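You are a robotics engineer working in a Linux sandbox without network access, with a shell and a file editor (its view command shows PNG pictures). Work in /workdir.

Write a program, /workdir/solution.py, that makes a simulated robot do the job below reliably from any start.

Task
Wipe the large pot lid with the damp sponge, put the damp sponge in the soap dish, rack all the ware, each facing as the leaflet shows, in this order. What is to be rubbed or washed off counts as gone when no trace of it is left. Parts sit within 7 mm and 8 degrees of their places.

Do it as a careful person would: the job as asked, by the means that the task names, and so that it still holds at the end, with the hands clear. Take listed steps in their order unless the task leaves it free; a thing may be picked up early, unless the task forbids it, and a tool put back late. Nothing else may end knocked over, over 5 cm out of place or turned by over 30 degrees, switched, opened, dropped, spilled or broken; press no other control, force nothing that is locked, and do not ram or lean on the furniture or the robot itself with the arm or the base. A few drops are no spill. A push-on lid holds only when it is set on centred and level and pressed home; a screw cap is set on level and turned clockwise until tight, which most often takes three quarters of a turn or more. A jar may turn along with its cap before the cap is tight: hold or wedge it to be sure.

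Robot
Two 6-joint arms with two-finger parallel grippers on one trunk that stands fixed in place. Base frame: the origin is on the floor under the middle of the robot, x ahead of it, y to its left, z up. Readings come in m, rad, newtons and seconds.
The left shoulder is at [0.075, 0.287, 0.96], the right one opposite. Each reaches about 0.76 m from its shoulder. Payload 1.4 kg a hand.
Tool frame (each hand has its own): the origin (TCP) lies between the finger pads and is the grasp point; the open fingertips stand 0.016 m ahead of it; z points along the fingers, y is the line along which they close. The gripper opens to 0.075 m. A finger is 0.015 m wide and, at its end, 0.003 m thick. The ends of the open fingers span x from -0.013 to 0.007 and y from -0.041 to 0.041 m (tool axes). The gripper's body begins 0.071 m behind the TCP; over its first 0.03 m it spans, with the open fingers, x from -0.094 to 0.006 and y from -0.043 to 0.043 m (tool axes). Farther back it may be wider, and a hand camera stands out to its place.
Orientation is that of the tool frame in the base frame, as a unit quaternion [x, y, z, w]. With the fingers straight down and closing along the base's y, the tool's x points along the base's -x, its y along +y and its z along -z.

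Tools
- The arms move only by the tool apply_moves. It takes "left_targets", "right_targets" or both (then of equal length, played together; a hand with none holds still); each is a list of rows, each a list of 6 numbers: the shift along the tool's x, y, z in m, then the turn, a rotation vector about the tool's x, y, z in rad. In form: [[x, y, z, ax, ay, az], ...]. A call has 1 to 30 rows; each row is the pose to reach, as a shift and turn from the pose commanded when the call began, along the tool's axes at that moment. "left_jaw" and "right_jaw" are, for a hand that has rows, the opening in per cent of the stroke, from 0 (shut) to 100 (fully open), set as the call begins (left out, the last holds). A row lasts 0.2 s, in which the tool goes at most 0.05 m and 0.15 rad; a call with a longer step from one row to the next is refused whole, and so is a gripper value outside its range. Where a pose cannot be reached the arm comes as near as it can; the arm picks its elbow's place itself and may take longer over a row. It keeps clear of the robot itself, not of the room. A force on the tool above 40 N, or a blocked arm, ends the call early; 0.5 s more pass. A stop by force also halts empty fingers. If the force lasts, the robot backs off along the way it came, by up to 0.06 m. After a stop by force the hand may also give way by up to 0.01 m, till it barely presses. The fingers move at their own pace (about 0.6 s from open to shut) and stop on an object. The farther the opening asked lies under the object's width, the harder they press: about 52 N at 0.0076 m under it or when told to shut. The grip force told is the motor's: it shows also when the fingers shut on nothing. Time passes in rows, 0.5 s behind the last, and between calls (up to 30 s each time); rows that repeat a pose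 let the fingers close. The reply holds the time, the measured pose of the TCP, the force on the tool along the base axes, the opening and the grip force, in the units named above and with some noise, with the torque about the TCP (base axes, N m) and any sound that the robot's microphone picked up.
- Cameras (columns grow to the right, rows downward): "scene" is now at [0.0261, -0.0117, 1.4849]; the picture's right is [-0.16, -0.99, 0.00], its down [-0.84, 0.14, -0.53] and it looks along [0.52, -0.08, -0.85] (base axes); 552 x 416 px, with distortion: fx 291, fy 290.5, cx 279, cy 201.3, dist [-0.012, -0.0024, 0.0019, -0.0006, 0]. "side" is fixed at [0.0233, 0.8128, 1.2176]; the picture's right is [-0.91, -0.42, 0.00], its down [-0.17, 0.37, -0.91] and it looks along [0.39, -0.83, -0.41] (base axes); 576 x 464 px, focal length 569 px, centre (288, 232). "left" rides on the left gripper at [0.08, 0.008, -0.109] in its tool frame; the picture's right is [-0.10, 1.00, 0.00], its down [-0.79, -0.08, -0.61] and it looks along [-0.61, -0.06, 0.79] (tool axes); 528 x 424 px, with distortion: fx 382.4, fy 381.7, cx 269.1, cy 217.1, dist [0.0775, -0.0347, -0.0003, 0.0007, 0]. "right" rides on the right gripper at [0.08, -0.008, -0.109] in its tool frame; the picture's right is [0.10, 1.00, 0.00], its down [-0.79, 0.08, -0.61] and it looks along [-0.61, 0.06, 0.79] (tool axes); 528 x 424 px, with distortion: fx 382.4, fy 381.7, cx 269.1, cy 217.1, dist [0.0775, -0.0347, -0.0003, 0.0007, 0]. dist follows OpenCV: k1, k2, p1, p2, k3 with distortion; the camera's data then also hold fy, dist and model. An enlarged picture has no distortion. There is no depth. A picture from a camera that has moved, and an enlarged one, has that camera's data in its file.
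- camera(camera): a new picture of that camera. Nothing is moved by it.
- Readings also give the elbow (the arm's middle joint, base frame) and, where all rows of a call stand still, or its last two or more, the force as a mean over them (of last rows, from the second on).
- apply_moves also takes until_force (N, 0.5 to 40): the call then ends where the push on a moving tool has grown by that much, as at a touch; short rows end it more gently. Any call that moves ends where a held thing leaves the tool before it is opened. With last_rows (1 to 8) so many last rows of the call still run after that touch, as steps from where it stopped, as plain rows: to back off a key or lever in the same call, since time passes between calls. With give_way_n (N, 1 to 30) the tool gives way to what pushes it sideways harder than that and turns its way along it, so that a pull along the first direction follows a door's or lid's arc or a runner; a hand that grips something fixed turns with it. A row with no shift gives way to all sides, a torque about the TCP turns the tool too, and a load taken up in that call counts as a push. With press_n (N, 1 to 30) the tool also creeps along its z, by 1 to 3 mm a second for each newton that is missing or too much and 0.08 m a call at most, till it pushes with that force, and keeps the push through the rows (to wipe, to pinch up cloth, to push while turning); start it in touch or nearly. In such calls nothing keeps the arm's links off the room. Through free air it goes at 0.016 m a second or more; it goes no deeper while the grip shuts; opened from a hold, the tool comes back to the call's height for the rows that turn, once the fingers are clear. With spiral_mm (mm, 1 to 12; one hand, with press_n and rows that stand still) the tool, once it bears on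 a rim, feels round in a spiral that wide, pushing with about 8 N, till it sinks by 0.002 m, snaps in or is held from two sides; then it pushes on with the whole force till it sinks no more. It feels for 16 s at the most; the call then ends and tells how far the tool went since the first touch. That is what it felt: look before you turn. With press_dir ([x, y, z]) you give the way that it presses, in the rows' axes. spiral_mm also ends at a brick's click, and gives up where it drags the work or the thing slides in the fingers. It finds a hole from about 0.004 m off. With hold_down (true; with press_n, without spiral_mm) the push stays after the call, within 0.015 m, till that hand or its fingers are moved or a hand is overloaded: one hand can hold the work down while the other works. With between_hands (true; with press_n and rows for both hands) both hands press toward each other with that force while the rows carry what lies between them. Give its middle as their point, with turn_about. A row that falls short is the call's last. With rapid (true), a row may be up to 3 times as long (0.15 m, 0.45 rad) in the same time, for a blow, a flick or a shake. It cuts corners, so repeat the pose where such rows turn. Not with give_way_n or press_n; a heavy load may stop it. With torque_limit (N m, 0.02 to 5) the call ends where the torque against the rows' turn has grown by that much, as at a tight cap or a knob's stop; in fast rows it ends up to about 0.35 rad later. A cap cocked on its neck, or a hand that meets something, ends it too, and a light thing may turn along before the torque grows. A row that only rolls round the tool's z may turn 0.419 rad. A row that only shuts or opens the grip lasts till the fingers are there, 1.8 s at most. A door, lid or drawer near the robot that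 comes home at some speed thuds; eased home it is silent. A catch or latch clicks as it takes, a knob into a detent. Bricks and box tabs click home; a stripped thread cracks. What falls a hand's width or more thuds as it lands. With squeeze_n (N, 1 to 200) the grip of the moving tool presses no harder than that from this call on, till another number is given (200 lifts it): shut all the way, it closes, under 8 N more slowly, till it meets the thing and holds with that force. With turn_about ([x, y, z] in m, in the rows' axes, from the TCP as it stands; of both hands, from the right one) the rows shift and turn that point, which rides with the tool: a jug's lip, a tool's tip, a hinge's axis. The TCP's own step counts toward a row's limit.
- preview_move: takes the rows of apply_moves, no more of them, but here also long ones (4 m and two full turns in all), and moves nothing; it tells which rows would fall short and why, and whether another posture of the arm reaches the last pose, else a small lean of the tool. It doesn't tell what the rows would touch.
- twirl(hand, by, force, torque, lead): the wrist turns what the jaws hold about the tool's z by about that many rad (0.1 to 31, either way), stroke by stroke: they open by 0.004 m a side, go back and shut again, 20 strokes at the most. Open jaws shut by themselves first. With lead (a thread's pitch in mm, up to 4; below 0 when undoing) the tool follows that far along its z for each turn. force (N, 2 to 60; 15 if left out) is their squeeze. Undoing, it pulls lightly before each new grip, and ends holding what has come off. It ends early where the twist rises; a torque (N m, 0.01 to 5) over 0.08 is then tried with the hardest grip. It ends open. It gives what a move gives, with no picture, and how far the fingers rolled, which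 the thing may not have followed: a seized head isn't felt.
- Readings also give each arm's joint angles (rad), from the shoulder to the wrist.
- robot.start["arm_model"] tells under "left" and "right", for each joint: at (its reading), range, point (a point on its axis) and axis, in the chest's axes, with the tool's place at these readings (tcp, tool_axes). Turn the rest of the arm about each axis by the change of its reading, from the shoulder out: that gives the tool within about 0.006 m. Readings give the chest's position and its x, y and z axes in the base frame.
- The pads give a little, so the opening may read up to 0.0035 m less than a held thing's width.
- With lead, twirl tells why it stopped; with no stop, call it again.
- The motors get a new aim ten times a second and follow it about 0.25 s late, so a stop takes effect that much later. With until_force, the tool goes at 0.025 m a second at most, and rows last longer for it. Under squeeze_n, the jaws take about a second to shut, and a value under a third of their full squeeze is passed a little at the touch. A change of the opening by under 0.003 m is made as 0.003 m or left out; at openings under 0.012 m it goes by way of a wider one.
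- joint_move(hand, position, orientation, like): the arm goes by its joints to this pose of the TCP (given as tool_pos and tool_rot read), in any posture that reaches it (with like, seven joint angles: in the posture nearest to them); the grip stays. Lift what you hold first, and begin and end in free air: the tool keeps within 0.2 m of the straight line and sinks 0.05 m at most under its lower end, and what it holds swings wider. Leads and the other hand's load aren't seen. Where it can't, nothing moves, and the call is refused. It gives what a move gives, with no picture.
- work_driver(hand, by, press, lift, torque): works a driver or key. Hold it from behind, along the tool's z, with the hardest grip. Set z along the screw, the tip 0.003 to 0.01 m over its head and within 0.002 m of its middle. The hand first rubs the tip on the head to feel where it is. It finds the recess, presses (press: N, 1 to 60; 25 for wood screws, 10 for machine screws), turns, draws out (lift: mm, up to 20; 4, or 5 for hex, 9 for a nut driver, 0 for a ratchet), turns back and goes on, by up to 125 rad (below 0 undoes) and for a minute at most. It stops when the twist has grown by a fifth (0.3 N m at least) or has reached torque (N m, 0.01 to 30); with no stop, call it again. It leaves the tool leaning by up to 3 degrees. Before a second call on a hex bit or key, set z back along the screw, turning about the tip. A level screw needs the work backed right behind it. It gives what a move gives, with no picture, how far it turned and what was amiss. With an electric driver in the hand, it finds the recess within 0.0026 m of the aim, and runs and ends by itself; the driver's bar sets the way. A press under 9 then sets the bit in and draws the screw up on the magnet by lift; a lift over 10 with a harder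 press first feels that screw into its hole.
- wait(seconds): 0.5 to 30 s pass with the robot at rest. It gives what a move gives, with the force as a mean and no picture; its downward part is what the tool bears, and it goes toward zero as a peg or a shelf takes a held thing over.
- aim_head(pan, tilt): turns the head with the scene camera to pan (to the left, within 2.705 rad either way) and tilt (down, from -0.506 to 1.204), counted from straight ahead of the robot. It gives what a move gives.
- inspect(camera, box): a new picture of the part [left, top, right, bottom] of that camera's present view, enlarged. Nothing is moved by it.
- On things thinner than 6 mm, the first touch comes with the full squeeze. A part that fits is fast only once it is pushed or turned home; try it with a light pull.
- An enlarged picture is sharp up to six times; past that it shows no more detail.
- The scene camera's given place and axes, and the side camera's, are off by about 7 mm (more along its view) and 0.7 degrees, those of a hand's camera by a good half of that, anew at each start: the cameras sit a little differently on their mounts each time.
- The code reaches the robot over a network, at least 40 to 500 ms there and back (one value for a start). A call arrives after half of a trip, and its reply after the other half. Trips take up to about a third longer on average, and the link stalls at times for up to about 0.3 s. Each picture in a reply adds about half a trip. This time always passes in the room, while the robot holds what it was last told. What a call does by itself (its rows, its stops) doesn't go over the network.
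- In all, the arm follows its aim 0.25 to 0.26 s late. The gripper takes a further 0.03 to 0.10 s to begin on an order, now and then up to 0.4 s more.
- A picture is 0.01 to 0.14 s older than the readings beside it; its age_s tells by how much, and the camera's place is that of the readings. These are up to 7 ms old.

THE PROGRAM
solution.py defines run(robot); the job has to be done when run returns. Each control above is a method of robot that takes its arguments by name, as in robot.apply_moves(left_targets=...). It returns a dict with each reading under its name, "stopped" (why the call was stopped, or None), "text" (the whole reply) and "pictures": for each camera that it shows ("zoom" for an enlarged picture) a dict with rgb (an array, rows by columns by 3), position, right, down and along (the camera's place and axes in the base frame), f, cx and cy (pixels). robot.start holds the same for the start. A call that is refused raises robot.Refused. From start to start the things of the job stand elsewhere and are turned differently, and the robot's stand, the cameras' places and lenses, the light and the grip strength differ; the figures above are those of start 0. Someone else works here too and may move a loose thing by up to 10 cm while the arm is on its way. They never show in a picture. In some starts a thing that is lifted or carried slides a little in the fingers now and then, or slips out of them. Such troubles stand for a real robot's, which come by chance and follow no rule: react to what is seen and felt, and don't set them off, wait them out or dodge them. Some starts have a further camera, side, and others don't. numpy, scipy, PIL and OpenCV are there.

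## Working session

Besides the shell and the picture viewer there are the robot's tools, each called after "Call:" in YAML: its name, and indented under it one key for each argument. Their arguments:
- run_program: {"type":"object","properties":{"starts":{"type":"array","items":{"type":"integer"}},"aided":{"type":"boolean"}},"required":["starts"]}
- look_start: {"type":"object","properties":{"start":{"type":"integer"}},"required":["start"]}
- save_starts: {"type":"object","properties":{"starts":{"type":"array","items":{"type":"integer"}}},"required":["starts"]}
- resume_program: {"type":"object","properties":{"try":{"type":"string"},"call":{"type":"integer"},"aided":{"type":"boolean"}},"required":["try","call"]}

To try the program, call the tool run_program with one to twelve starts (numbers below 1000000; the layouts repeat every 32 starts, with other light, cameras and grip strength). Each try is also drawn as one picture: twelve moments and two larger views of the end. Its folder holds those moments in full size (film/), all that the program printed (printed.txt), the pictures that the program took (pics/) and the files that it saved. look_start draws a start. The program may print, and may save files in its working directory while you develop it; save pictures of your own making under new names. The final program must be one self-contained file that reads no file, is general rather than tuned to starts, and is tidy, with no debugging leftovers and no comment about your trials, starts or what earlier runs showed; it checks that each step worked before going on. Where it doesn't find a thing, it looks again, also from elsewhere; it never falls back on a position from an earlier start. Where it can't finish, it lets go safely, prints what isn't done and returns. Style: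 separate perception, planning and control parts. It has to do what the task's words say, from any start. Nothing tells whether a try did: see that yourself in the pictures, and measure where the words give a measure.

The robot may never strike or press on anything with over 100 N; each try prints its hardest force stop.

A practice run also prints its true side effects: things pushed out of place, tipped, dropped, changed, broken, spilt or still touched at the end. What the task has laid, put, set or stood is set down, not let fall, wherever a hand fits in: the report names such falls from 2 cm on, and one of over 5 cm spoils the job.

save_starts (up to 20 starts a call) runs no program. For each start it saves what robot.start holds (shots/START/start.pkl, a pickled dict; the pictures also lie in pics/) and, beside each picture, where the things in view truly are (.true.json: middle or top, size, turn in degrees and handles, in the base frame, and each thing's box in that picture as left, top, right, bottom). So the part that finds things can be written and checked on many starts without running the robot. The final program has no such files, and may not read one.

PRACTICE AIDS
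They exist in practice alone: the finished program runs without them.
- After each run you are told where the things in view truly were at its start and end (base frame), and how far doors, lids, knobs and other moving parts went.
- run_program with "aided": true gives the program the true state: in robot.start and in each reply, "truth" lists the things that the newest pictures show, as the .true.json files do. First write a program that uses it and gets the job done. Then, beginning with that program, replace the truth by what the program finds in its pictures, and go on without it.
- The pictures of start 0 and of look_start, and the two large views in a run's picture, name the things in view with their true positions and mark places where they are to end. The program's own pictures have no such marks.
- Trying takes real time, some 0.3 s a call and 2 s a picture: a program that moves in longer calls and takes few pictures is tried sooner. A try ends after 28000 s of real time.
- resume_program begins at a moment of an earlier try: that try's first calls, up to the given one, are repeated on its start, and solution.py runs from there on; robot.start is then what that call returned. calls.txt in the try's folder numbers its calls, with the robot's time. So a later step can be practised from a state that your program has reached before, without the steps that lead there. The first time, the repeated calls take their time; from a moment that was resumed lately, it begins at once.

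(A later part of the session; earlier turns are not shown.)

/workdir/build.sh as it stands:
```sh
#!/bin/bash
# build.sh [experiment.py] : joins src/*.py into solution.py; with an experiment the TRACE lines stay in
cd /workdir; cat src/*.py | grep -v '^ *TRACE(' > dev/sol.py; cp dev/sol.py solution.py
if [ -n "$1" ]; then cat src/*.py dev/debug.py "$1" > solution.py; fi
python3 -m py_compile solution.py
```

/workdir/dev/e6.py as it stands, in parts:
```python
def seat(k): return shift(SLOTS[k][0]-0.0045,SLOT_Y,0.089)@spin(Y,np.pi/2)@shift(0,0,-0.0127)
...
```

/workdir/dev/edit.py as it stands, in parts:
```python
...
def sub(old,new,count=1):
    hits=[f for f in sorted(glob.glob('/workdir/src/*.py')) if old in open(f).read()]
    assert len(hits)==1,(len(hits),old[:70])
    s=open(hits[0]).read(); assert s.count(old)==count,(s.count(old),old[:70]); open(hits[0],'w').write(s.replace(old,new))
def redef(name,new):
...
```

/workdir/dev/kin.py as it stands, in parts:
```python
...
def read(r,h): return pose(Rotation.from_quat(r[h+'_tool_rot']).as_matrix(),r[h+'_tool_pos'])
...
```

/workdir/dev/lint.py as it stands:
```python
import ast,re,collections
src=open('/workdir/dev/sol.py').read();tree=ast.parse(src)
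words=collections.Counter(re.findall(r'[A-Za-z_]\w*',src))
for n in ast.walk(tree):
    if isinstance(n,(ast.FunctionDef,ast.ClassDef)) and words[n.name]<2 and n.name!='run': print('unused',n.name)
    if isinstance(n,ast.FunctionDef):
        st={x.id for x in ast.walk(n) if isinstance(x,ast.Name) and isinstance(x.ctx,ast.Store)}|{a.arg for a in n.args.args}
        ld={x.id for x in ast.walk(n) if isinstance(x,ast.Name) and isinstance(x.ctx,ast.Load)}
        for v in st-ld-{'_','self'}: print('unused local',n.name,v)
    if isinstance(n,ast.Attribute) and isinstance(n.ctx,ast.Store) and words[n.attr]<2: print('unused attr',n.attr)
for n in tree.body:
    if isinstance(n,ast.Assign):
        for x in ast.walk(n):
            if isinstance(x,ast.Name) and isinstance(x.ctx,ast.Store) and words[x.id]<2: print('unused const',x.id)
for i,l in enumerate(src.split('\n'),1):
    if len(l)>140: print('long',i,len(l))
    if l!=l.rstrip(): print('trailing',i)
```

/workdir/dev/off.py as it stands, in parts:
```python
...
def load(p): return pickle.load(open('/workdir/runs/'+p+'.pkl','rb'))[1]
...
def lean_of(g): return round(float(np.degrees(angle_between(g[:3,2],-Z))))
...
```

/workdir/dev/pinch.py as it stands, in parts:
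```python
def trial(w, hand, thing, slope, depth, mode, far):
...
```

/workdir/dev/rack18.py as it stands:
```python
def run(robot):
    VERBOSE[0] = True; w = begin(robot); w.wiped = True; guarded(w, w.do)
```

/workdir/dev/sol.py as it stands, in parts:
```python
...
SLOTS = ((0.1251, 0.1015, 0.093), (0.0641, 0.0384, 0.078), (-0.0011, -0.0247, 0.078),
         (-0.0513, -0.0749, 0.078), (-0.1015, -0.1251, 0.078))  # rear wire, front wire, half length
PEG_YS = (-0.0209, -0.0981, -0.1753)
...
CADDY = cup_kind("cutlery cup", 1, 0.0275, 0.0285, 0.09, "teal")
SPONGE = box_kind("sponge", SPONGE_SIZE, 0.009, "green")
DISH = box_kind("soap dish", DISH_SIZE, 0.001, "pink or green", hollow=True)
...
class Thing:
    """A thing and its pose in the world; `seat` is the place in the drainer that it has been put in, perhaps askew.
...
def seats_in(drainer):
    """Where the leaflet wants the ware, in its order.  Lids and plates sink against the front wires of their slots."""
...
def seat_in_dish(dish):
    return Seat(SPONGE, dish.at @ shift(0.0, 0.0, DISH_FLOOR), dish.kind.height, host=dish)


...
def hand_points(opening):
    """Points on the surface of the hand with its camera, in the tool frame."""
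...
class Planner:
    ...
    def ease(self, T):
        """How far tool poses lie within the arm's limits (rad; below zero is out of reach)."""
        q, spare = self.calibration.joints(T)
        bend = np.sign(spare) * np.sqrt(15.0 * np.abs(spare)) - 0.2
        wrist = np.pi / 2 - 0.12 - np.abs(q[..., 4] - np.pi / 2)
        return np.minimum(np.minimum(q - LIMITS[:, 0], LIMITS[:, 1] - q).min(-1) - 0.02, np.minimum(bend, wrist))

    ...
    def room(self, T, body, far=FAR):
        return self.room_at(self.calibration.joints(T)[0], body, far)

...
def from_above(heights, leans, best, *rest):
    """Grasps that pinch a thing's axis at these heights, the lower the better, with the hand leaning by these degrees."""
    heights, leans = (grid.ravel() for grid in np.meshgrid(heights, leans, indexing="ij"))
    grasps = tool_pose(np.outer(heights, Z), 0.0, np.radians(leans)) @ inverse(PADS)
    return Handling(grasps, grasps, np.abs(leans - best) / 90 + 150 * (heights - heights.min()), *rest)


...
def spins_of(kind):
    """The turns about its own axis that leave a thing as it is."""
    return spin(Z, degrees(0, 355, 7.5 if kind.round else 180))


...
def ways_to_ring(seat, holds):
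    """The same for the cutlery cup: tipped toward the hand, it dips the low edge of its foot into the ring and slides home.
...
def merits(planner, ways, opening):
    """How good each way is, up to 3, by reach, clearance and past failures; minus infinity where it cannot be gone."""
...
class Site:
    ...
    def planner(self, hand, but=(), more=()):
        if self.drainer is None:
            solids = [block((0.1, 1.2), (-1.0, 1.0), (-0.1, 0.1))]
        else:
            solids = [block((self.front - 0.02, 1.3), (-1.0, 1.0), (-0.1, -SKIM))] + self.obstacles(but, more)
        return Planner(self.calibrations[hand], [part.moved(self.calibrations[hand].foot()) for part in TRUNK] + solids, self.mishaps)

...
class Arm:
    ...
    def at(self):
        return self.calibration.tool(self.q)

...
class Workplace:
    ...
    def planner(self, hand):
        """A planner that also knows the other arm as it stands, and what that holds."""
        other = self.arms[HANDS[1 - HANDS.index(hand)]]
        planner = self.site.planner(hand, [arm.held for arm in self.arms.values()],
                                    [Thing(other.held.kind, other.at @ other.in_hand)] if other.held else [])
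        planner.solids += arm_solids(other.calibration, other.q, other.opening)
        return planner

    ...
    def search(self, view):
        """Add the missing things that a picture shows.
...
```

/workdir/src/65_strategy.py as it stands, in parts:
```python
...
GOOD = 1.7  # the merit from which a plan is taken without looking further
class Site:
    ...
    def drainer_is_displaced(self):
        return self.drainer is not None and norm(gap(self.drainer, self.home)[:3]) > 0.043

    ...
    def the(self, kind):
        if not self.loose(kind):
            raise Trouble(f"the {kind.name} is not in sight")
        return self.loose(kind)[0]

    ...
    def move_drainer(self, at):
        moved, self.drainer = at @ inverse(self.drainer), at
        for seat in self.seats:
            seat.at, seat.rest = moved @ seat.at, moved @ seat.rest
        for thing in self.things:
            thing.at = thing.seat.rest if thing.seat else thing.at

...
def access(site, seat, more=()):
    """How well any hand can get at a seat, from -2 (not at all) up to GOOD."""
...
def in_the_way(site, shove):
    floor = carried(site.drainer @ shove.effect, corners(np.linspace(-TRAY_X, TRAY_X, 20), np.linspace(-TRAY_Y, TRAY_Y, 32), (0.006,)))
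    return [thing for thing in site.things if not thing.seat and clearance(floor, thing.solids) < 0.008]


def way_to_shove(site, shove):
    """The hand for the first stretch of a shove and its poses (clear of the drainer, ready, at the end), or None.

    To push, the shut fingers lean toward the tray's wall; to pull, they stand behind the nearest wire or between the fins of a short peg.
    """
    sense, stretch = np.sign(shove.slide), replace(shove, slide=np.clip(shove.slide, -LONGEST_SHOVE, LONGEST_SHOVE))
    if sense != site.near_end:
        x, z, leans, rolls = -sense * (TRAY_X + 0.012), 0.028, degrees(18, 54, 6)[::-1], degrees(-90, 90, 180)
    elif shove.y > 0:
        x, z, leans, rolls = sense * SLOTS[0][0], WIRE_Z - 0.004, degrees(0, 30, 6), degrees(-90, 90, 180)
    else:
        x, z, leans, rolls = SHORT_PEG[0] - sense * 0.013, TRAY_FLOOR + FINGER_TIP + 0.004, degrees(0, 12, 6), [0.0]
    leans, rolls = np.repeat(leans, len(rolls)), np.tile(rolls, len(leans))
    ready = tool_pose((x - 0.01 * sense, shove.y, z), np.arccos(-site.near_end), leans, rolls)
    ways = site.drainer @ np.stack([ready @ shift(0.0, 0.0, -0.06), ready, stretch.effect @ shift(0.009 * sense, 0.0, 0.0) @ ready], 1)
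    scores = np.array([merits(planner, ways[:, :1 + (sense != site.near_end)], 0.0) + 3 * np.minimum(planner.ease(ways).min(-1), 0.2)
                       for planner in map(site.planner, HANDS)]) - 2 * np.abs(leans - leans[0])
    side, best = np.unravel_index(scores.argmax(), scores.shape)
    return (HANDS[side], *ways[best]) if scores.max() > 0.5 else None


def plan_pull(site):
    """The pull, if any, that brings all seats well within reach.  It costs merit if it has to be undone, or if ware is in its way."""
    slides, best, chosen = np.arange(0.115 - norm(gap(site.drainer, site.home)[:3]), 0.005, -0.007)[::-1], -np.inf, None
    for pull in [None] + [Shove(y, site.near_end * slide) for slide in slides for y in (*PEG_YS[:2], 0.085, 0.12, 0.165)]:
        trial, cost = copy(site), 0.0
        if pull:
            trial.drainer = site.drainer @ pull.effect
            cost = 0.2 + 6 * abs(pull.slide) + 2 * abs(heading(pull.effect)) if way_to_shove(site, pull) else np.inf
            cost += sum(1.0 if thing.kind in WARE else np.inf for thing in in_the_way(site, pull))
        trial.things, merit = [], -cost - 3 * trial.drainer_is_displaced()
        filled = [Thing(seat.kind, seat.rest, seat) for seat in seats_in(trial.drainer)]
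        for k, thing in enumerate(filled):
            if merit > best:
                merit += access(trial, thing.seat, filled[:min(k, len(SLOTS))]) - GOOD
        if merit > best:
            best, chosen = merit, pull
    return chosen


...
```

```bash
cd /workdir/dev && export OMP_NUM_THREADS=1 && cat > e1.py <<'E'
from edit import *
import re
old=open('/workdir/dev/src_053/65_strategy.py').read()
m=re.search(r'^def way_to_shove\(.*?(?=\n\n\ndef )',old,re.S|re.M)
redef('way_to_shove',m.group(0))
sub('for y in (*PEG_YS[:2], 0.085, 0.12, 0.165)]','for y in (0.075, 0.12, 0.168)]')
sub('-cost - 3 * trial.drainer_is_displaced()','-cost - 1.5 * trial.drainer_is_displaced()')
sub('''                merit += access(trial, thing.seat, filled[:min(k, len(SLOTS))]) - GOOD
''','''                lack = GOOD - access(trial, thing.seat, filled[:min(k, len(SLOTS))])
                merit -= lack + 2 * lack ** 2
''')
E
python3 e1.py && cd .. && ./build.sh && cd dev && cat > t1.py <<'E'
from off import *
for d in sorted(glob.glob('../runs/0[45]*_start*')):
    s=int(d.split('start')[1])
    if s%32 not in (1,6,12,21,16,18,23): continue
    fs=sorted(glob.glob(d+'/c*.pkl'),key=lambda f:int(f.split('/c')[-1][:-4]))
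    if not fs: continue
    site=load(fs[0][8:-4]);site=site.site if hasattr(site,'site') else site['site']
    site.move_drainer(site.home);site.the(SPONGE).at=seat_in_dish(site.the(DISH)).at
    t=time.time();p=plan_pull(site);t=time.time()-t
    tr=copy(site)
    if p: tr.drainer=site.drainer@p.effect
    tr.things=[]
    filled=[Thing(seat.kind, seat.rest, seat) for seat in seats_in(tr.drainer)]
    a=[access(tr,th.seat,filled[:min(k,len(SLOTS))]) for k,th in enumerate(filled)]
    wy=p and way_to_shove(site,p)
    print(s%32,s,round(t,1),p and (p.y,round(float(p.slide),3),wy[0],lean_of(wy[1]),[t.kind for t in in_the_way(site,p)]),np.round(a,1),flush=True)
E
timeout 550 python3 t1.py | sort -n
```

```text
Traceback (most recent call last):
  File "/workdir/dev/t1.py", line 8, in <module>
    site.move_drainer(site.home);site.the(SPONGE).at=seat_in_dish(site.the(DISH)).at
                      ^^^^^^^^^
AttributeError: 'Site' object has no attribute 'home'
```

```bash
cd /workdir/dev && export OMP_NUM_THREADS=1 && sed -i "s/    site.move_drainer(site.home);/    site.home=getattr(site,'home',site.drainer);site.move_drainer(site.home);/" t1.py && timeout 550 python3 t1.py | sort -n
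```

```text
6 166 3.2 (0.075, -0.038, 'left', 6, []) [1.7 1.7 1.7 1.7 1.7 1.7 1.7 1.7 1.7 1.7 1.7 1.3]
12 140 2.0 (0.075, -0.031, 'left', 18, []) [1.7 1.7 1.7 1.7 1.7 1.7 1.7 1.7 1.7 1.7 1.7 1.7]
16 144 3.7 (0.075, -0.038, 'right', 24, []) [1.7 1.7 1.7 1.7 1.7 1.7 1.7 1.7 1.7 1.7 1.7 1.7]
16 16 3.8 (0.075, -0.038, 'right', 24, []) [1.7 1.7 1.7 1.7 1.7 1.7 1.7 1.7 1.7 1.7 1.7 1.7]
16 48 0.7 (0.075, -0.01, 'right', 18, []) [1.7 1.7 1.7 1.7 1.7 1.7 1.7 1.7 1.7 1.7 1.7 1.7]
16 80 4.0 (0.075, -0.038, 'right', 24, []) [1.7 1.7 1.7 1.7 1.7 1.7 1.7 1.7 1.7 1.7 1.7 1.7]
18 146 6.7 (0.168, 0.087, 'right', 6, [tumbler, tumbler]) [1.6 0.1 1.7 1.7 1.7 1.7 1.7 1.7 1.6 1.7 1.1 1.7]
18 178 6.7 (0.168, 0.087, 'right', 6, [tumbler, tumbler]) [1.6 0.1 1.7 1.7 1.7 1.7 1.7 1.7 1.6 1.7 1.1 1.7]
18 18 6.6 (0.168, 0.087, 'right', 6, [tumbler]) [1.6 0.1 1.7 1.7 1.7 1.7 1.7 1.7 1.6 1.7 1.1 1.7]
18 18 6.6 (0.168, 0.087, 'right', 6, [tumbler]) [1.6 0.1 1.7 1.7 1.7 1.7 1.7 1.7 1.6 1.7 1.1 1.7]
18 18 6.7 (0.168, 0.087, 'right', 6, [tumbler]) [1.6 0.1 1.7 1.7 1.7 1.7 1.7 1.7 1.6 1.7 1.1 1.7]
18 210 6.8 (0.168, 0.087, 'right', 6, [tumbler, tumbler]) [1.6 0.1 1.7 1.7 1.7 1.7 1.7 1.7 1.5 1.7 1.1 1.7]
18 50 6.4 (0.168, 0.087, 'right', 6, [tumbler]) [1.6 0.1 1.7 1.7 1.7 1.7 1.7 1.7 1.6 1.7 1.1 1.7]
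18 50 6.6 (0.168, 0.087, 'right', 6, [tumbler]) [1.6 0.1 1.7 1.7 1.7 1.7 1.7 1.7 1.6 1.7 1.1 1.7]
18 82 6.5 (0.168, 0.087, 'right', 6, [tumbler, tumbler]) [1.6 0.1 1.7 1.7 1.7 1.7 1.7 1.7 1.6 1.7 1.1 1.7]
18 82 7.1 (0.12, 0.101, 'right', 6, []) [1.6 0.1 1.7 1.7 1.7 1.7 1.7 1.7 1.6 1.7 1.1 1.7]
21 149 6.1 (0.075, -0.073, 'left', 24, [tumbler]) [1.7 1.7 1.7 1.7 1.7 1.7 1.7 1.7 1.7 1.7 1.7 1.2]
21 181 5.4 (0.075, -0.066, 'left', 24, [tumbler]) [1.7 1.7 1.7 1.7 1.7 1.7 1.7 1.7 1.7 1.7 1.7 1. ]
21 21 5.3 (0.075, -0.066, 'left', 24, [tumbler]) [1.7 1.7 1.7 1.7 1.7 1.7 1.7 1.7 1.7 1.7 1.7 0.9]
23 151 0.4 None [1.7 1.7 1.6 1.7 1.7 1.7 1.7 1.7 1.7 1.7 1.7 1.7]
```

```bash
cd /workdir && ./build.sh dev/rack18.py && python3 dev/lint.py; python3 dev/lids.py 053
```

```text
(no output)
```

View /workdir/pics/lids.png

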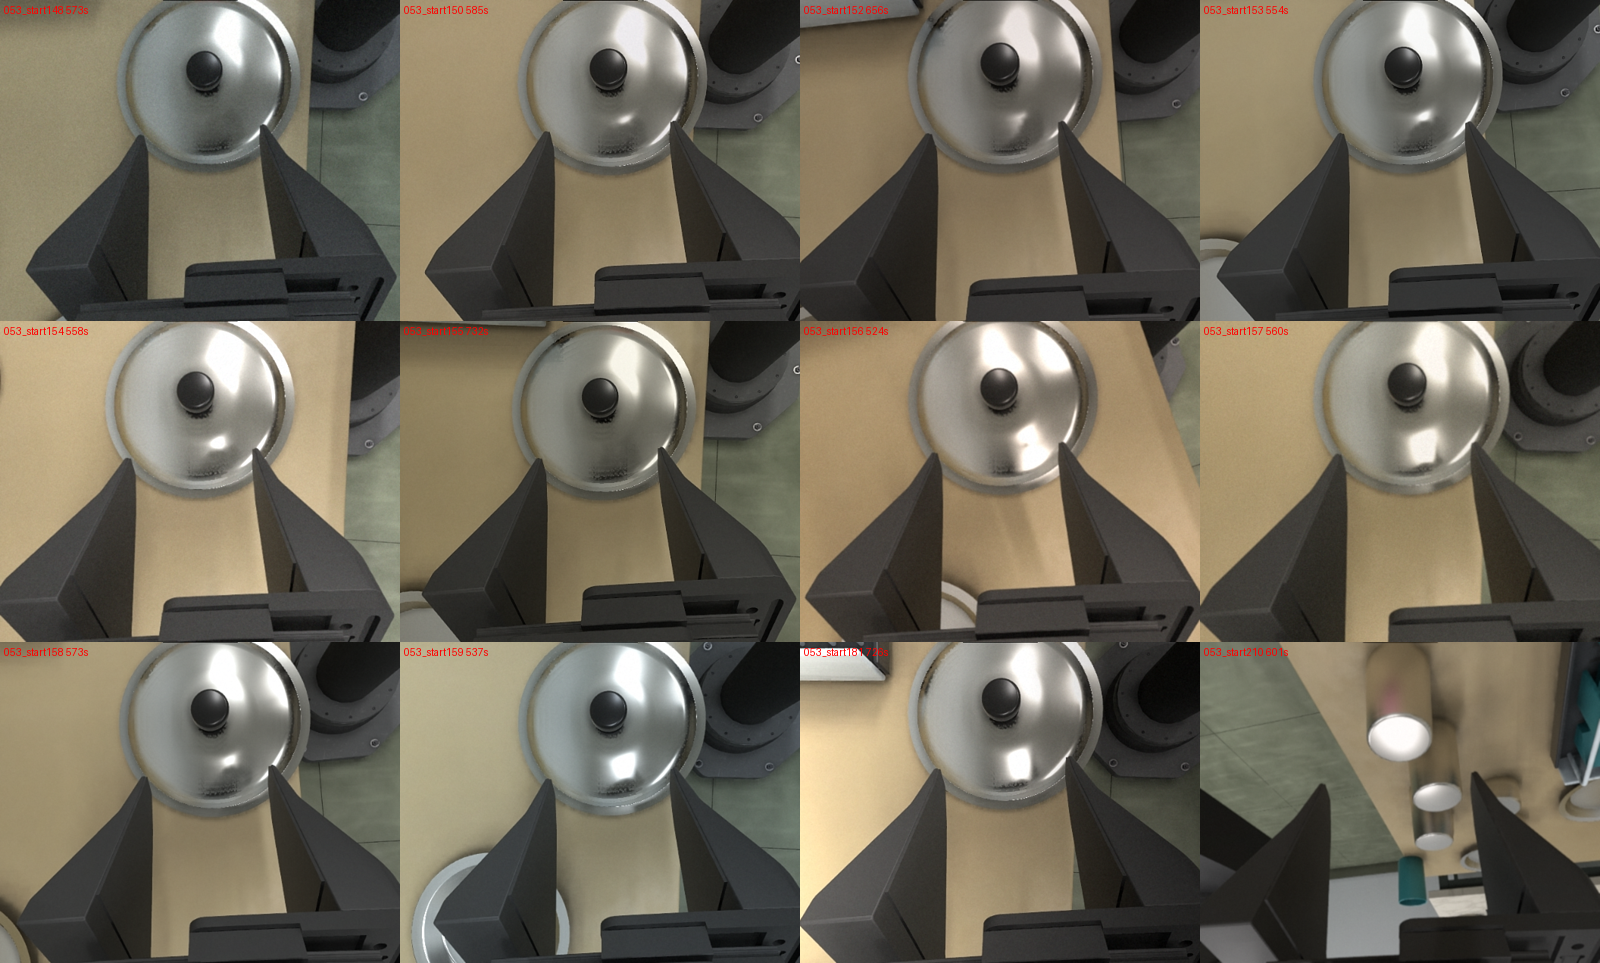

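Call:
run_program:
  starts: [21,149,181,85,210,166]

```text
start 21: the program ran to its end; ended at 1536 s after 906 calls; force stops 0; side effects: none; picture: runs/054_start21/film.png
truly, at the start (base frame, m): 
truly, at the end (base frame, m): damp sponge middle [0.435, 0.025, 0.76]; large pot lid middle [0.797, 0.13, 0.84], turned 76.0 degrees; soap dish top [0.438, 0.025, 0.744], turned -91.0 degrees; dish drainer middle [0.695, 0.015, 0.773], turned -94.0 degrees; small pot lid middle [0.737, 0.133, 0.826], turned 128.0 degrees; steel snack plate middle [0.686, 0.136, 0.827], turned 95.0 degrees; steel snack plate middle [0.586, 0.143, 0.827], turned -91.0 degrees; steel snack plate middle [0.636, 0.139, 0.827], turned -109.0 degrees; steel tea tumbler middle [0.686, -0.162, 0.799], turned 119.0 degrees; steel tea tumbler middle [0.689, -0.087, 0.799], turned 37.0 degrees; steel tea tumbler middle [0.692, -0.01, 0.799], turned 76.0 degrees; steel chutney bowl middle [0.599, -0.08, 0.774], turned 88.0 degrees; steel chutney bowl middle [0.603, -0.003, 0.774], turned -158.0 degrees; steel chutney bowl middle [0.594, -0.158, 0.774], turned -23.0 degrees; cutlery cup middle [0.78, -0.088, 0.801], turned 75.0 degrees
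Trouble: the fingers do not get round the plate.
undone: []

start 149: the program ran to its end; ended at 1086 s after 855 calls; force stops 0; side effects: none; picture: runs/054_start149/film.png
truly, at the start (base frame, m): 
truly, at the end (base frame, m): damp sponge middle [0.437, 0.027, 0.76]; large pot lid middle [0.796, 0.13, 0.84], turned 70.0 degrees; soap dish top [0.438, 0.025, 0.744], turned -91.0 degrees; dish drainer middle [0.694, 0.016, 0.773], turned -94.0 degrees; small pot lid middle [0.736, 0.133, 0.826], turned 70.0 degrees; steel snack plate middle [0.684, 0.137, 0.827], turned 126.0 degrees; steel snack plate middle [0.584, 0.143, 0.827], turned -89.0 degrees; steel snack plate middle [0.634, 0.14, 0.827], turned -96.0 degrees; steel tea tumbler middle [0.685, -0.162, 0.799], turned 101.0 degrees; steel tea tumbler middle [0.691, -0.084, 0.799], turned 14.0 degrees; steel tea tumbler middle [0.69, -0.008, 0.799], turned 82.0 degrees; steel chutney bowl middle [0.598, -0.08, 0.774], turned 70.0 degrees; steel chutney bowl middle [0.601, -0.002, 0.774], turned 58.0 degrees; steel chutney bowl middle [0.592, -0.158, 0.774], turned 126.0 degrees; cutlery cup middle [0.779, -0.088, 0.801], turned 71.0 degrees
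Trouble: the left arm was stopped on its way.
undone: []

start 181: the program ran to its end; ended at 1714 s after 1249 calls; force stops 0; side effects: none; picture: runs/054_start181/film.png
truly, at the start (base frame, m): 
truly, at the end (base frame, m): damp sponge middle [0.438, 0.024, 0.76]; large pot lid middle [0.798, 0.127, 0.84], turned 70.0 degrees; soap dish top [0.438, 0.023, 0.744], turned -91.0 degrees; dish drainer middle [0.695, 0.014, 0.773], turned -94.0 degrees; small pot lid middle [0.738, 0.131, 0.826], turned 127.0 degrees; steel snack plate middle [0.686, 0.135, 0.827], turned -109.0 degrees; steel snack plate middle [0.586, 0.142, 0.827], turned -89.0 degrees; steel snack plate middle [0.636, 0.138, 0.827], turned -97.0 degrees; steel tea tumbler middle [0.681, -0.162, 0.799], turned 119.0 degrees; steel tea tumbler middle [0.689, -0.087, 0.799], turned 11.0 degrees; steel tea tumbler middle [0.695, -0.007, 0.799], turned 83.0 degrees; steel chutney bowl middle [0.599, -0.08, 0.774], turned 76.0 degrees; steel chutney bowl middle [0.601, -0.003, 0.774], turned 57.0 degrees; steel chutney bowl middle [0.592, -0.16, 0.774], turned 126.0 degrees; cutlery cup middle [0.738, -0.271, 0.785], turned -26.0 degrees
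Trouble: the sponge is not in the fingers.
Trouble: the right arm was stopped on its way.
Trouble: there is no way to the place of the cutlery cup.
Trouble: there is no way to the place of the cutlery cup.
Trouble: there is no way to the place of the cutlery cup.
Trouble: there is no way to the place of the cutlery cup.
Trouble: there is no way to the place of the cutlery cup.
Trouble: there is no way to the place of the cutlery cup.
undone: ['racking a cutlery cup']

start 85: the program ran to its end; ended at 1116 s after 919 calls; force stops 0; side effects: none; picture: runs/054_start85/film.png
truly, at the start (base frame, m): 
truly, at the end (base frame, m): damp sponge middle [0.437, 0.029, 0.76]; large pot lid middle [0.796, 0.126, 0.84], turned 102.0 degrees; soap dish top [0.438, 0.025, 0.744], turned -91.0 degrees; dish drainer middle [0.694, 0.012, 0.773], turned -94.0 degrees; small pot lid middle [0.736, 0.13, 0.826], turned 128.0 degrees; steel snack plate middle [0.685, 0.133, 0.827], turned -102.0 degrees; steel snack plate middle [0.585, 0.14, 0.827], turned -91.0 degrees; steel snack plate middle [0.635, 0.136, 0.827], turned -96.0 degrees; steel tea tumbler middle [0.69, -0.087, 0.799], turned 81.0 degrees; steel tea tumbler middle [0.684, -0.166, 0.799], turned 38.0 degrees; steel tea tumbler middle [0.692, -0.012, 0.799], turned 61.0 degrees; steel chutney bowl middle [0.594, -0.084, 0.774], turned 69.0 degrees; steel chutney bowl middle [0.6, -0.003, 0.774], turned 81.0 degrees; steel chutney bowl middle [0.593, -0.16, 0.774], turned 126.0 degrees; cutlery cup middle [0.778, -0.091, 0.801], turned 56.0 degrees
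Trouble: the tumbler is not where it was.
undone: []

start 210: the program ran to its end; ended at 2079 s after 1361 calls; force stops 0; side effects: none; picture: runs/054_start210/film.png
truly, at the start (base frame, m): 
truly, at the end (base frame, m): damp sponge middle [0.361, 0.044, 0.76]; large pot lid middle [0.518, -0.117, 0.84], turned 88.0 degrees; soap dish top [0.361, 0.044, 0.744], turned -89.0 degrees; dish drainer middle [0.618, -0.002, 0.773], turned 88.0 degrees; small pot lid middle [0.578, -0.12, 0.826], turned 79.0 degrees; steel snack plate middle [0.68, -0.125, 0.827], turned 79.0 degrees; steel snack plate middle [0.73, -0.127, 0.828], turned -86.0 degrees; steel snack plate middle [0.63, -0.123, 0.827], turned -108.0 degrees; steel tea tumbler middle [0.622, 0.095, 0.799], turned 23.0 degrees; steel tea tumbler middle [0.617, 0.022, 0.799], turned 92.0 degrees; steel tea tumbler middle [0.628, 0.175, 0.799], turned 96.0 degrees; steel chutney bowl middle [0.712, 0.015, 0.774], turned -156.0 degrees; steel chutney bowl middle [0.717, 0.168, 0.774], turned 127.0 degrees; steel chutney bowl middle [0.713, 0.091, 0.774], turned 45.0 degrees; cutlery cup middle [0.53, 0.102, 0.801], turned -10.0 degrees
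undone: []

start 166: the program ran to its end; ended at 999 s after 811 calls; force stops 0; side effects: none; picture: runs/054_start166/film.png
truly, at the start (base frame, m): 
truly, at the end (base frame, m): damp sponge middle [0.375, 0.104, 0.76]; large pot lid middle [0.693, 0.18, 0.84], turned -120.0 degrees; soap dish top [0.377, 0.107, 0.744], turned -75.0 degrees; dish drainer middle [0.628, 0.042, 0.773], turned -77.0 degrees; small pot lid middle [0.635, 0.167, 0.826], turned 91.0 degrees; steel snack plate middle [0.584, 0.155, 0.828], turned -72.0 degrees; steel snack plate middle [0.487, 0.132, 0.828], turned -77.0 degrees; steel snack plate middle [0.536, 0.143, 0.828], turned -71.0 degrees; steel tea tumbler middle [0.651, -0.052, 0.799], turned 19.0 degrees; steel tea tumbler middle [0.671, -0.128, 0.799], turned 23.0 degrees; steel tea tumbler middle [0.635, 0.023, 0.799], turned 62.0 degrees; steel chutney bowl middle [0.544, 0.003, 0.774], turned -156.0 degrees; steel chutney bowl middle [0.562, -0.072, 0.774], turned 76.0 degrees; steel chutney bowl middle [0.582, -0.148, 0.774], turned 135.0 degrees; cutlery cup middle [0.74, -0.033, 0.801], turned 23.0 degrees
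undone: []
```

```bash
cd /workdir && for s in 21 149 181 85; do echo == $s; grep -E 'PULL|TROUBLE|MOVE.*cutlery|^  call' runs/054_start$s/log.txt | cut -c1-150; grep -A3 PULL runs/054_start$s/log.txt | grep survey; grep survey runs/054_start$s/log.txt | awk '{print $6,$7,$8,$9}' | cut -c1-5 | uniq | tr '\n' ' '; echo; done
```

```text
== 21
PULL Shove(y=0.075, slide=np.float64(-0.06597983528374754)) t 237 c115 w262 p30
PULL Shove(y=0.075, slide=np.float64(-0.027607822059278142)) t 303 c152 w333 p39
TROUBLE the fingers do not get round the plate t 725 c408 w790 p63 <lambda>>rack_one>carry>take>grasp
MOVE right cutlery cup [ 409.1 -494.6   -0. ] to [743.7 -58.3  15.3] merit 0.85 lean 60 t 1204 c715 w1370 p84
PULL Shove(y=np.float64(0.19), slide=np.float64(0.040665855057166966)) t 1459 c865 w1647 p93
[0. 0 [-38. [-61. [-62. [-13. 
== 149
PULL Shove(y=0.075, slide=np.float64(-0.07295661197000995)) t 203 c123 w245 p31
PULL Shove(y=0.075, slide=np.float64(-0.02532506226202727)) t 248 c155 w297 p40
  call 304 apply_moves t 427.3 stopped in row 9 (left hand): the held thing left the tool; the commanded p []
TROUBLE the left arm was stopped on its way t 427 c304 w502 p56 <lambda>>rack_one>carry>put>go>travel
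MOVE right cutlery cup [ 410.4 -494.    -0. ] to [749.7 -61.2  15.3] merit 0.59 lean 60 t 918 c717 w1097 p88
PULL Shove(y=np.float64(0.19), slide=np.float64(0.04121398757585976)) t 1030 c812 w1257 p92
[0. 0 [-40. [-63. [-62. [-63. [-15. 
== 181
  call 99 apply_moves t 196.4 stopped in row 6 (left hand): the held thing left the tool; the commanded p []
TROUBLE the sponge is not in the fingers t 197 c100 w236 p18 put_sponge_away>carry>take>check_grip
PULL Shove(y=0.075, slide=np.float64(-0.06591933842676882)) t 352 c213 w482 p44
PULL Shove(y=0.075, slide=np.float64(-0.026605687013787682)) t 398 c241 w541 p53
MOVE right cutlery cup [ 410.2 -503.8   -0. ] to [749.8 -72.3  15.3] merit 0.22 lean 60 t 1151 c819 w1439 p97
  call 833 apply_moves t 1178.4 stopped in row 9 (right hand): the held thing left the tool; the commanded  []
TROUBLE the right arm was stopped on its way t 1178 c833 w1464 p97 <lambda>>rack_one>carry>put>go>travel
MOVE right cutlery cup [ 603.4 -491.9   27.2] to [ 529.4 -268.6   27.5] merit 2.38 lean 120 t 1189 c849 w1482 p103
MOVE right cutlery cup [ 537.9 -267.5   27.1] to [ 509.4 -303.9    0. ] merit 2.80 lean 70 t 1237 c882 w1538 p110
MOVE right cutlery cup [ 518.7 -300.7   -0. ] to [749.8 -72.3  15.3] merit 0.22 lean 60 t 1285 c914 w1593 p114
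TROUBLE there is no way to the place of the cutlery cup t 1314 c930 w1626 p115 <lambda>>rack_one>carry>put>way_to
MOVE right cutlery cup [ 736.8 -277.1    0. ] to [749.8 -72.3  15.3] merit 0.22 lean 60 t 1336 c952 w1660 p117
TROUBLE there is no way to the place of the cutlery cup t 1361 c966 w1687 p117 <lambda>>rack_one>carry>put>way_to
MOVE right cutlery cup [ 732.3 -276.3    0. ] to [749.9 -72.3  15.3] merit 0.21 lean 60 t 1385 c991 w1729 p120
TROUBLE there is no way to the place of the cutlery cup t 1414 c1009 w1757 p120 <lambda>>rack_one>carry>put>way_to
MOVE right cutlery cup [ 734.4 -273.9    0. ] to [749.8 -72.3  15.3] merit 0.22 lean 60 t 1439 c1034 w1797 p122
TROUBLE there is no way to the place of the cutlery cup t 1484 c1067 w1864 p123 <lambda>>rack_one>carry>put>way_to
MOVE right cutlery cup [ 737.  -275.4    0. ] to [749.8 -72.3  15.3] merit -0.26 lean 60 t 1506 c1091 w1899 p125
TROUBLE there is no way to the place of the cutlery cup t 1531 c1104 w1924 p125 <lambda>>rack_one>carry>put>way_to
MOVE right cutlery cup [ 736.5 -277.7    0. ] to [749.8 -72.3  15.3] merit -0.26 lean 60 t 1555 c1129 w1962 p128
  call 1151 apply_moves t 1590.4 stopped in row 3 (right hand): the force on the tool changed by as much as  []
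TROUBLE there is no way to the place of the cutlery cup t 1594 c1156 w2024 p128 <lambda>>rack_one>carry>put>way_to
PULL Shove(y=np.float64(0.19), slide=np.float64(0.040979577627332925)) t 1657 c1210 w2099 p131
[0. 0 [-0.1 [0. 0 [-0.1 [-39. [-62. [-63. [-14. 
== 85
PULL Shove(y=0.075, slide=np.float64(-0.06593584674426946)) t 193 c114 w233 p29
PULL Shove(y=0.075, slide=np.float64(-0.025179106900761944)) t 236 c145 w283 p38
PULL Shove(y=0.075, slide=np.float64(-0.005754334757135687)) t 285 c182 w340 p46
TROUBLE the tumbler is not where it was t 759 c619 w991 p73 <lambda>>rack_one>carry>take>grasp>look_closely
MOVE right cutlery cup [ 411.6 -491.4    0. ] to [744.7 -58.1  15.3] merit 0.35 lean 60 t 976 c804 w1237 p89
PULL Shove(y=np.float64(0.19), slide=np.float64(0.0424303134277847)) t 1065 c879 w1356 p92
[0.1  [-40. [-60. [-64. [-15. 
```

```bash
cd /workdir/dev && export OMP_NUM_THREADS=1 && cat > t1.py <<'E'
from off import *
for c in ('054_start181/c819','054_start85/c804','054_start21/c715'):
    site=load(c);site=site.site if hasattr(site,'site') else site['site']
    cup=site.the(CADDY);seat=site.seats[-1]
    print(c,[t.kind for t in site.things if t.seat],seat.at[:3,3],access(site,seat))
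    pl=site.planner('right',(cup,))
    for hgt in (0.072,0.078):
      for lean in (50,55,60,65,70):
        hold=from_above(hgt,[lean],15,0,0,0,0).holds
        ways,costs=ways_to_ring(seat,spins_of(CADDY)@hold[0])
        e=pl.ease(ways).min(-1);r=pl.room(ways,hand_points(0.066)).min(-1)
        m=merits(pl,ways,0.066)
        k=m.argmax(0)
        print('  ',hgt,lean,[(round(float(m[k[j],j]),2),round(float(e[k[j],j]),2),round(float(r[k[j],j])*1000),int(k[j]*7.5)) for j in range(3)])
E
timeout 550 python3 t1.py; grep -A22 'c914 w' ../runs/054_start181/log.txt | cut -c1-170 | tail -20
```

```text
054_start181/c819 [large lid, small lid, plate, plate, plate, tumbler, tumbler, tumbler, bowl, bowl] [ 0.75 -0.07  0.02] -0.349682220436222
   0.072 50 [(-inf, -1.1, -1, 0), (-inf, -0.83, 7, 0), (-inf, -0.55, 13, 0)]
   0.072 55 [(-inf, -0.95, 4, 0), (-inf, -0.62, 11, 0), (1.24, 0.17, 6, 7)]
   0.072 60 [(-inf, -0.77, 8, 0), (0.78, 0.04, 6, 7), (-inf, 0.33, 0, 0)]
   0.072 65 [(-inf, -0.56, -2, 0), (-inf, 0.23, -2, 0), (-inf, 0.45, -2, 0)]
   0.072 70 [(0.57, 0.08, 3, 7), (-inf, 0.35, 2, 0), (-inf, 0.52, -6, 0)]
   0.078 50 [(-inf, -1.1, 3, 0), (-inf, -0.83, 13, 0), (-inf, -0.54, 19, 0)]
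   0.078 55 [(-inf, -0.95, 10, 0), (-inf, -0.61, 17, 0), (1.86, 0.12, 13, 0)]
   0.078 60 [(-inf, -0.77, 14, 0), (0.86, 0.06, 6, 7), (-inf, 0.34, 0, 0)]
   0.078 65 [(-inf, -0.56, 2, 0), (-inf, 0.24, 2, 0), (-inf, 0.47, 1, 0)]
   0.078 70 [(0.56, 0.08, 2, 7), (1.42, 0.37, 4, 0), (-inf, 0.54, -3, 0)]
054_start85/c804 [large lid, small lid, plate, plate, plate, tumbler, tumbler, tumbler, bowl, bowl] [ 0.74 -0.06  0.02] -0.18685257042082304
   0.072 50 [(-inf, -1.09, -1, 0), (-inf, -0.82, 8, 0), (-inf, -0.54, 14, 0)]
   0.072 55 [(-inf, -0.94, 4, 0), (-inf, -0.6, 12, 0), (1.27, 0.18, 6, 7)]
   0.072 60 [(-inf, -0.76, 9, 0), (0.94, 0.0, 8, 0), (-inf, 0.34, 0, 0)]
   0.072 65 [(-inf, -0.53, -2, 0), (-inf, 0.25, -2, 0), (-inf, 0.47, -2, 0)]
   0.072 70 [(0.69, 0.11, 3, 7), (-inf, 0.38, 2, 0), (-inf, 0.54, -6, 0)]
   0.078 50 [(-inf, -1.1, 4, 0), (-inf, -0.82, 13, 0), (-inf, -0.53, 19, 0)]
   0.078 55 [(-inf, -0.94, 10, 0), (-inf, -0.59, 17, 0), (1.9, 0.14, 13, 0)]
   0.078 60 [(-inf, -0.76, 14, 0), (1.65, 0.02, 14, 0), (-inf, 0.35, 0, 0)]
   0.078 65 [(-inf, -0.53, 2, 0), (-inf, 0.27, 2, 0), (-inf, 0.48, 1, 0)]
   0.078 70 [(0.67, 0.12, 2, 7), (1.42, 0.39, 4, 0), (-inf, 0.55, -3, 0)]
054_start21/c715 [large lid, small lid, plate, plate, plate, tumbler, bowl, bowl] [ 0.74 -0.06  0.02] 0.43695171975486646
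   0.072 50 [(-inf, -1.11, 12, 0), (-inf, -0.84, 13, 0), (-inf, -0.57, 9, 0)]
   0.072 55 [(-inf, -0.95, 11, 0), (-inf, -0.63, 10, 0), (-inf, 0.09, -5, 0)]
   0.072 60 [(-inf, -0.78, -3, 0), (-inf, -0.1, -4, 0), (2.19, 0.27, 12, 22)]
   0.072 65 [(-inf, -0.57, -10, 0), (2.02, 0.16, 13, 22), (1.46, 0.41, 4, 22)]
   0.072 70 [(-inf, -0.02, -6, 0), (-inf, 0.35, -6, 0), (-inf, 0.51, -6, 0)]
   0.078 50 [(-inf, -1.11, 15, 0), (-inf, -0.84, 16, 0), (-inf, -0.56, 15, 0)]
   0.078 55 [(-inf, -0.96, 15, 0), (-inf, -0.62, 16, 0), (1.86, 0.02, 16, 22)]
   0.078 60 [(-inf, -0.78, 3, 0), (-inf, -0.06, 2, 0), (2.35, 0.29, 13, 22)]
   0.078 65 [(-inf, -0.57, -10, 0), (1.95, 0.18, 12, 22), (1.6, 0.43, 5, 22)]
   0.078 70 [(-inf, -0.02, -6, 0), (-inf, 0.36, -7, 0), (-inf, 0.53, -5, 0)]
  shut cutlery cup open 56.0 F [ 0.2  0.1 -0.7] miss [-2.2  0.4 -1.4  2.9 10.6 -1.2] [] t 1305 c924 w1607 p114
  lifted cutlery cup open 55.7 F [ 0.7 -1.  -1.4] miss [-1.2  0.2 -0.6  2.5  9.  -1.2] [] t 1309 c927 w1615 p114
  hover cutlery cup open 55.7 F [-3.5 -1.1  0.1] miss [ -3.5   0.6  -2.6 -11.1  15.5   5.8] [] t 1314 c928 w1624 p114
   fit held cutlery cup 0.79 [ -4.   -0.7   1.2   5.4 -35.2  -2. ] d117
   sighted
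TROUBLE there is no way to the place of the cutlery cup t 1314 c930 w1626 p115 <lambda>>rack_one>carry>put>way_to
  hover cutlery cup open 55.7 F [ 0.4 -1.2  0.2] miss [-1.  -1.5  1.5 -5.4 10.6 -0.2] [] t 1322 c936 w1639 p115
   fit held cutlery cup 0.78 [-0.5 -0.4  0.4 -2.3  8.1  1.3] d119
  in cutlery cup open 55.7 F [-3.3 -0.7  2.1] miss [  3.3   0.8   3.9  -1.2 -13.4   0.3] ['5.2'] t 1326 c941 w1647 p115
  out cutlery cup open 65.7 F [ 2.2 -0.1 -0.4] miss [ 1.5  0.2  0.8  2.8 -6.3  2.9] [] t 1329 c943 w1650 p115
survey seated 14  d120 drainer [-62.9   3.8] 9.2 t 1336 c952 w1659 p116
   at cutlery cup [ 736.8 -277.1    0. ] 1
SAVED c952 call 952 t 1335.6 wall 1659
MOVE right cutlery cup [ 736.8 -277.1    0. ] to [749.8 -72.3  15.3] merit 0.22 lean 60 t 1336 c952 w1660 p117
   fit ying cutlery cup 0.84 [-2.6  1.2  1.1  1.2  8.5  0. ] d121
   fit ying cutlery cup 0.87 [-1.3 -2.3 -0.6 -2.4 -3.2  0. ] d122
  shut cutlery cup open 55.9 F [-2.7  0.2 -0.2] miss [-1.4  0.9 -2.3 -0.9  6.9  7.9] [] t 1354 c960 w1672 p117
  lifted cutlery cup open 55.7 F [-0.4 -0.4 -0.8] miss [-1.   1.3 -5.6 -1.7  8.  10.6] [] t 1358 c963 w1680 p117
  hover cutlery cup open 55.7 F [-3.  -1.5 -0.4] miss [-1.5  0.2 -3.1 -7.1 11.6  5.2] [] t 1361 c964 w1686 p117
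   fit held cutlery cup 0.85 [ -9.8   0.1   0.1  -0.9 -44.2   1. ] d123
```

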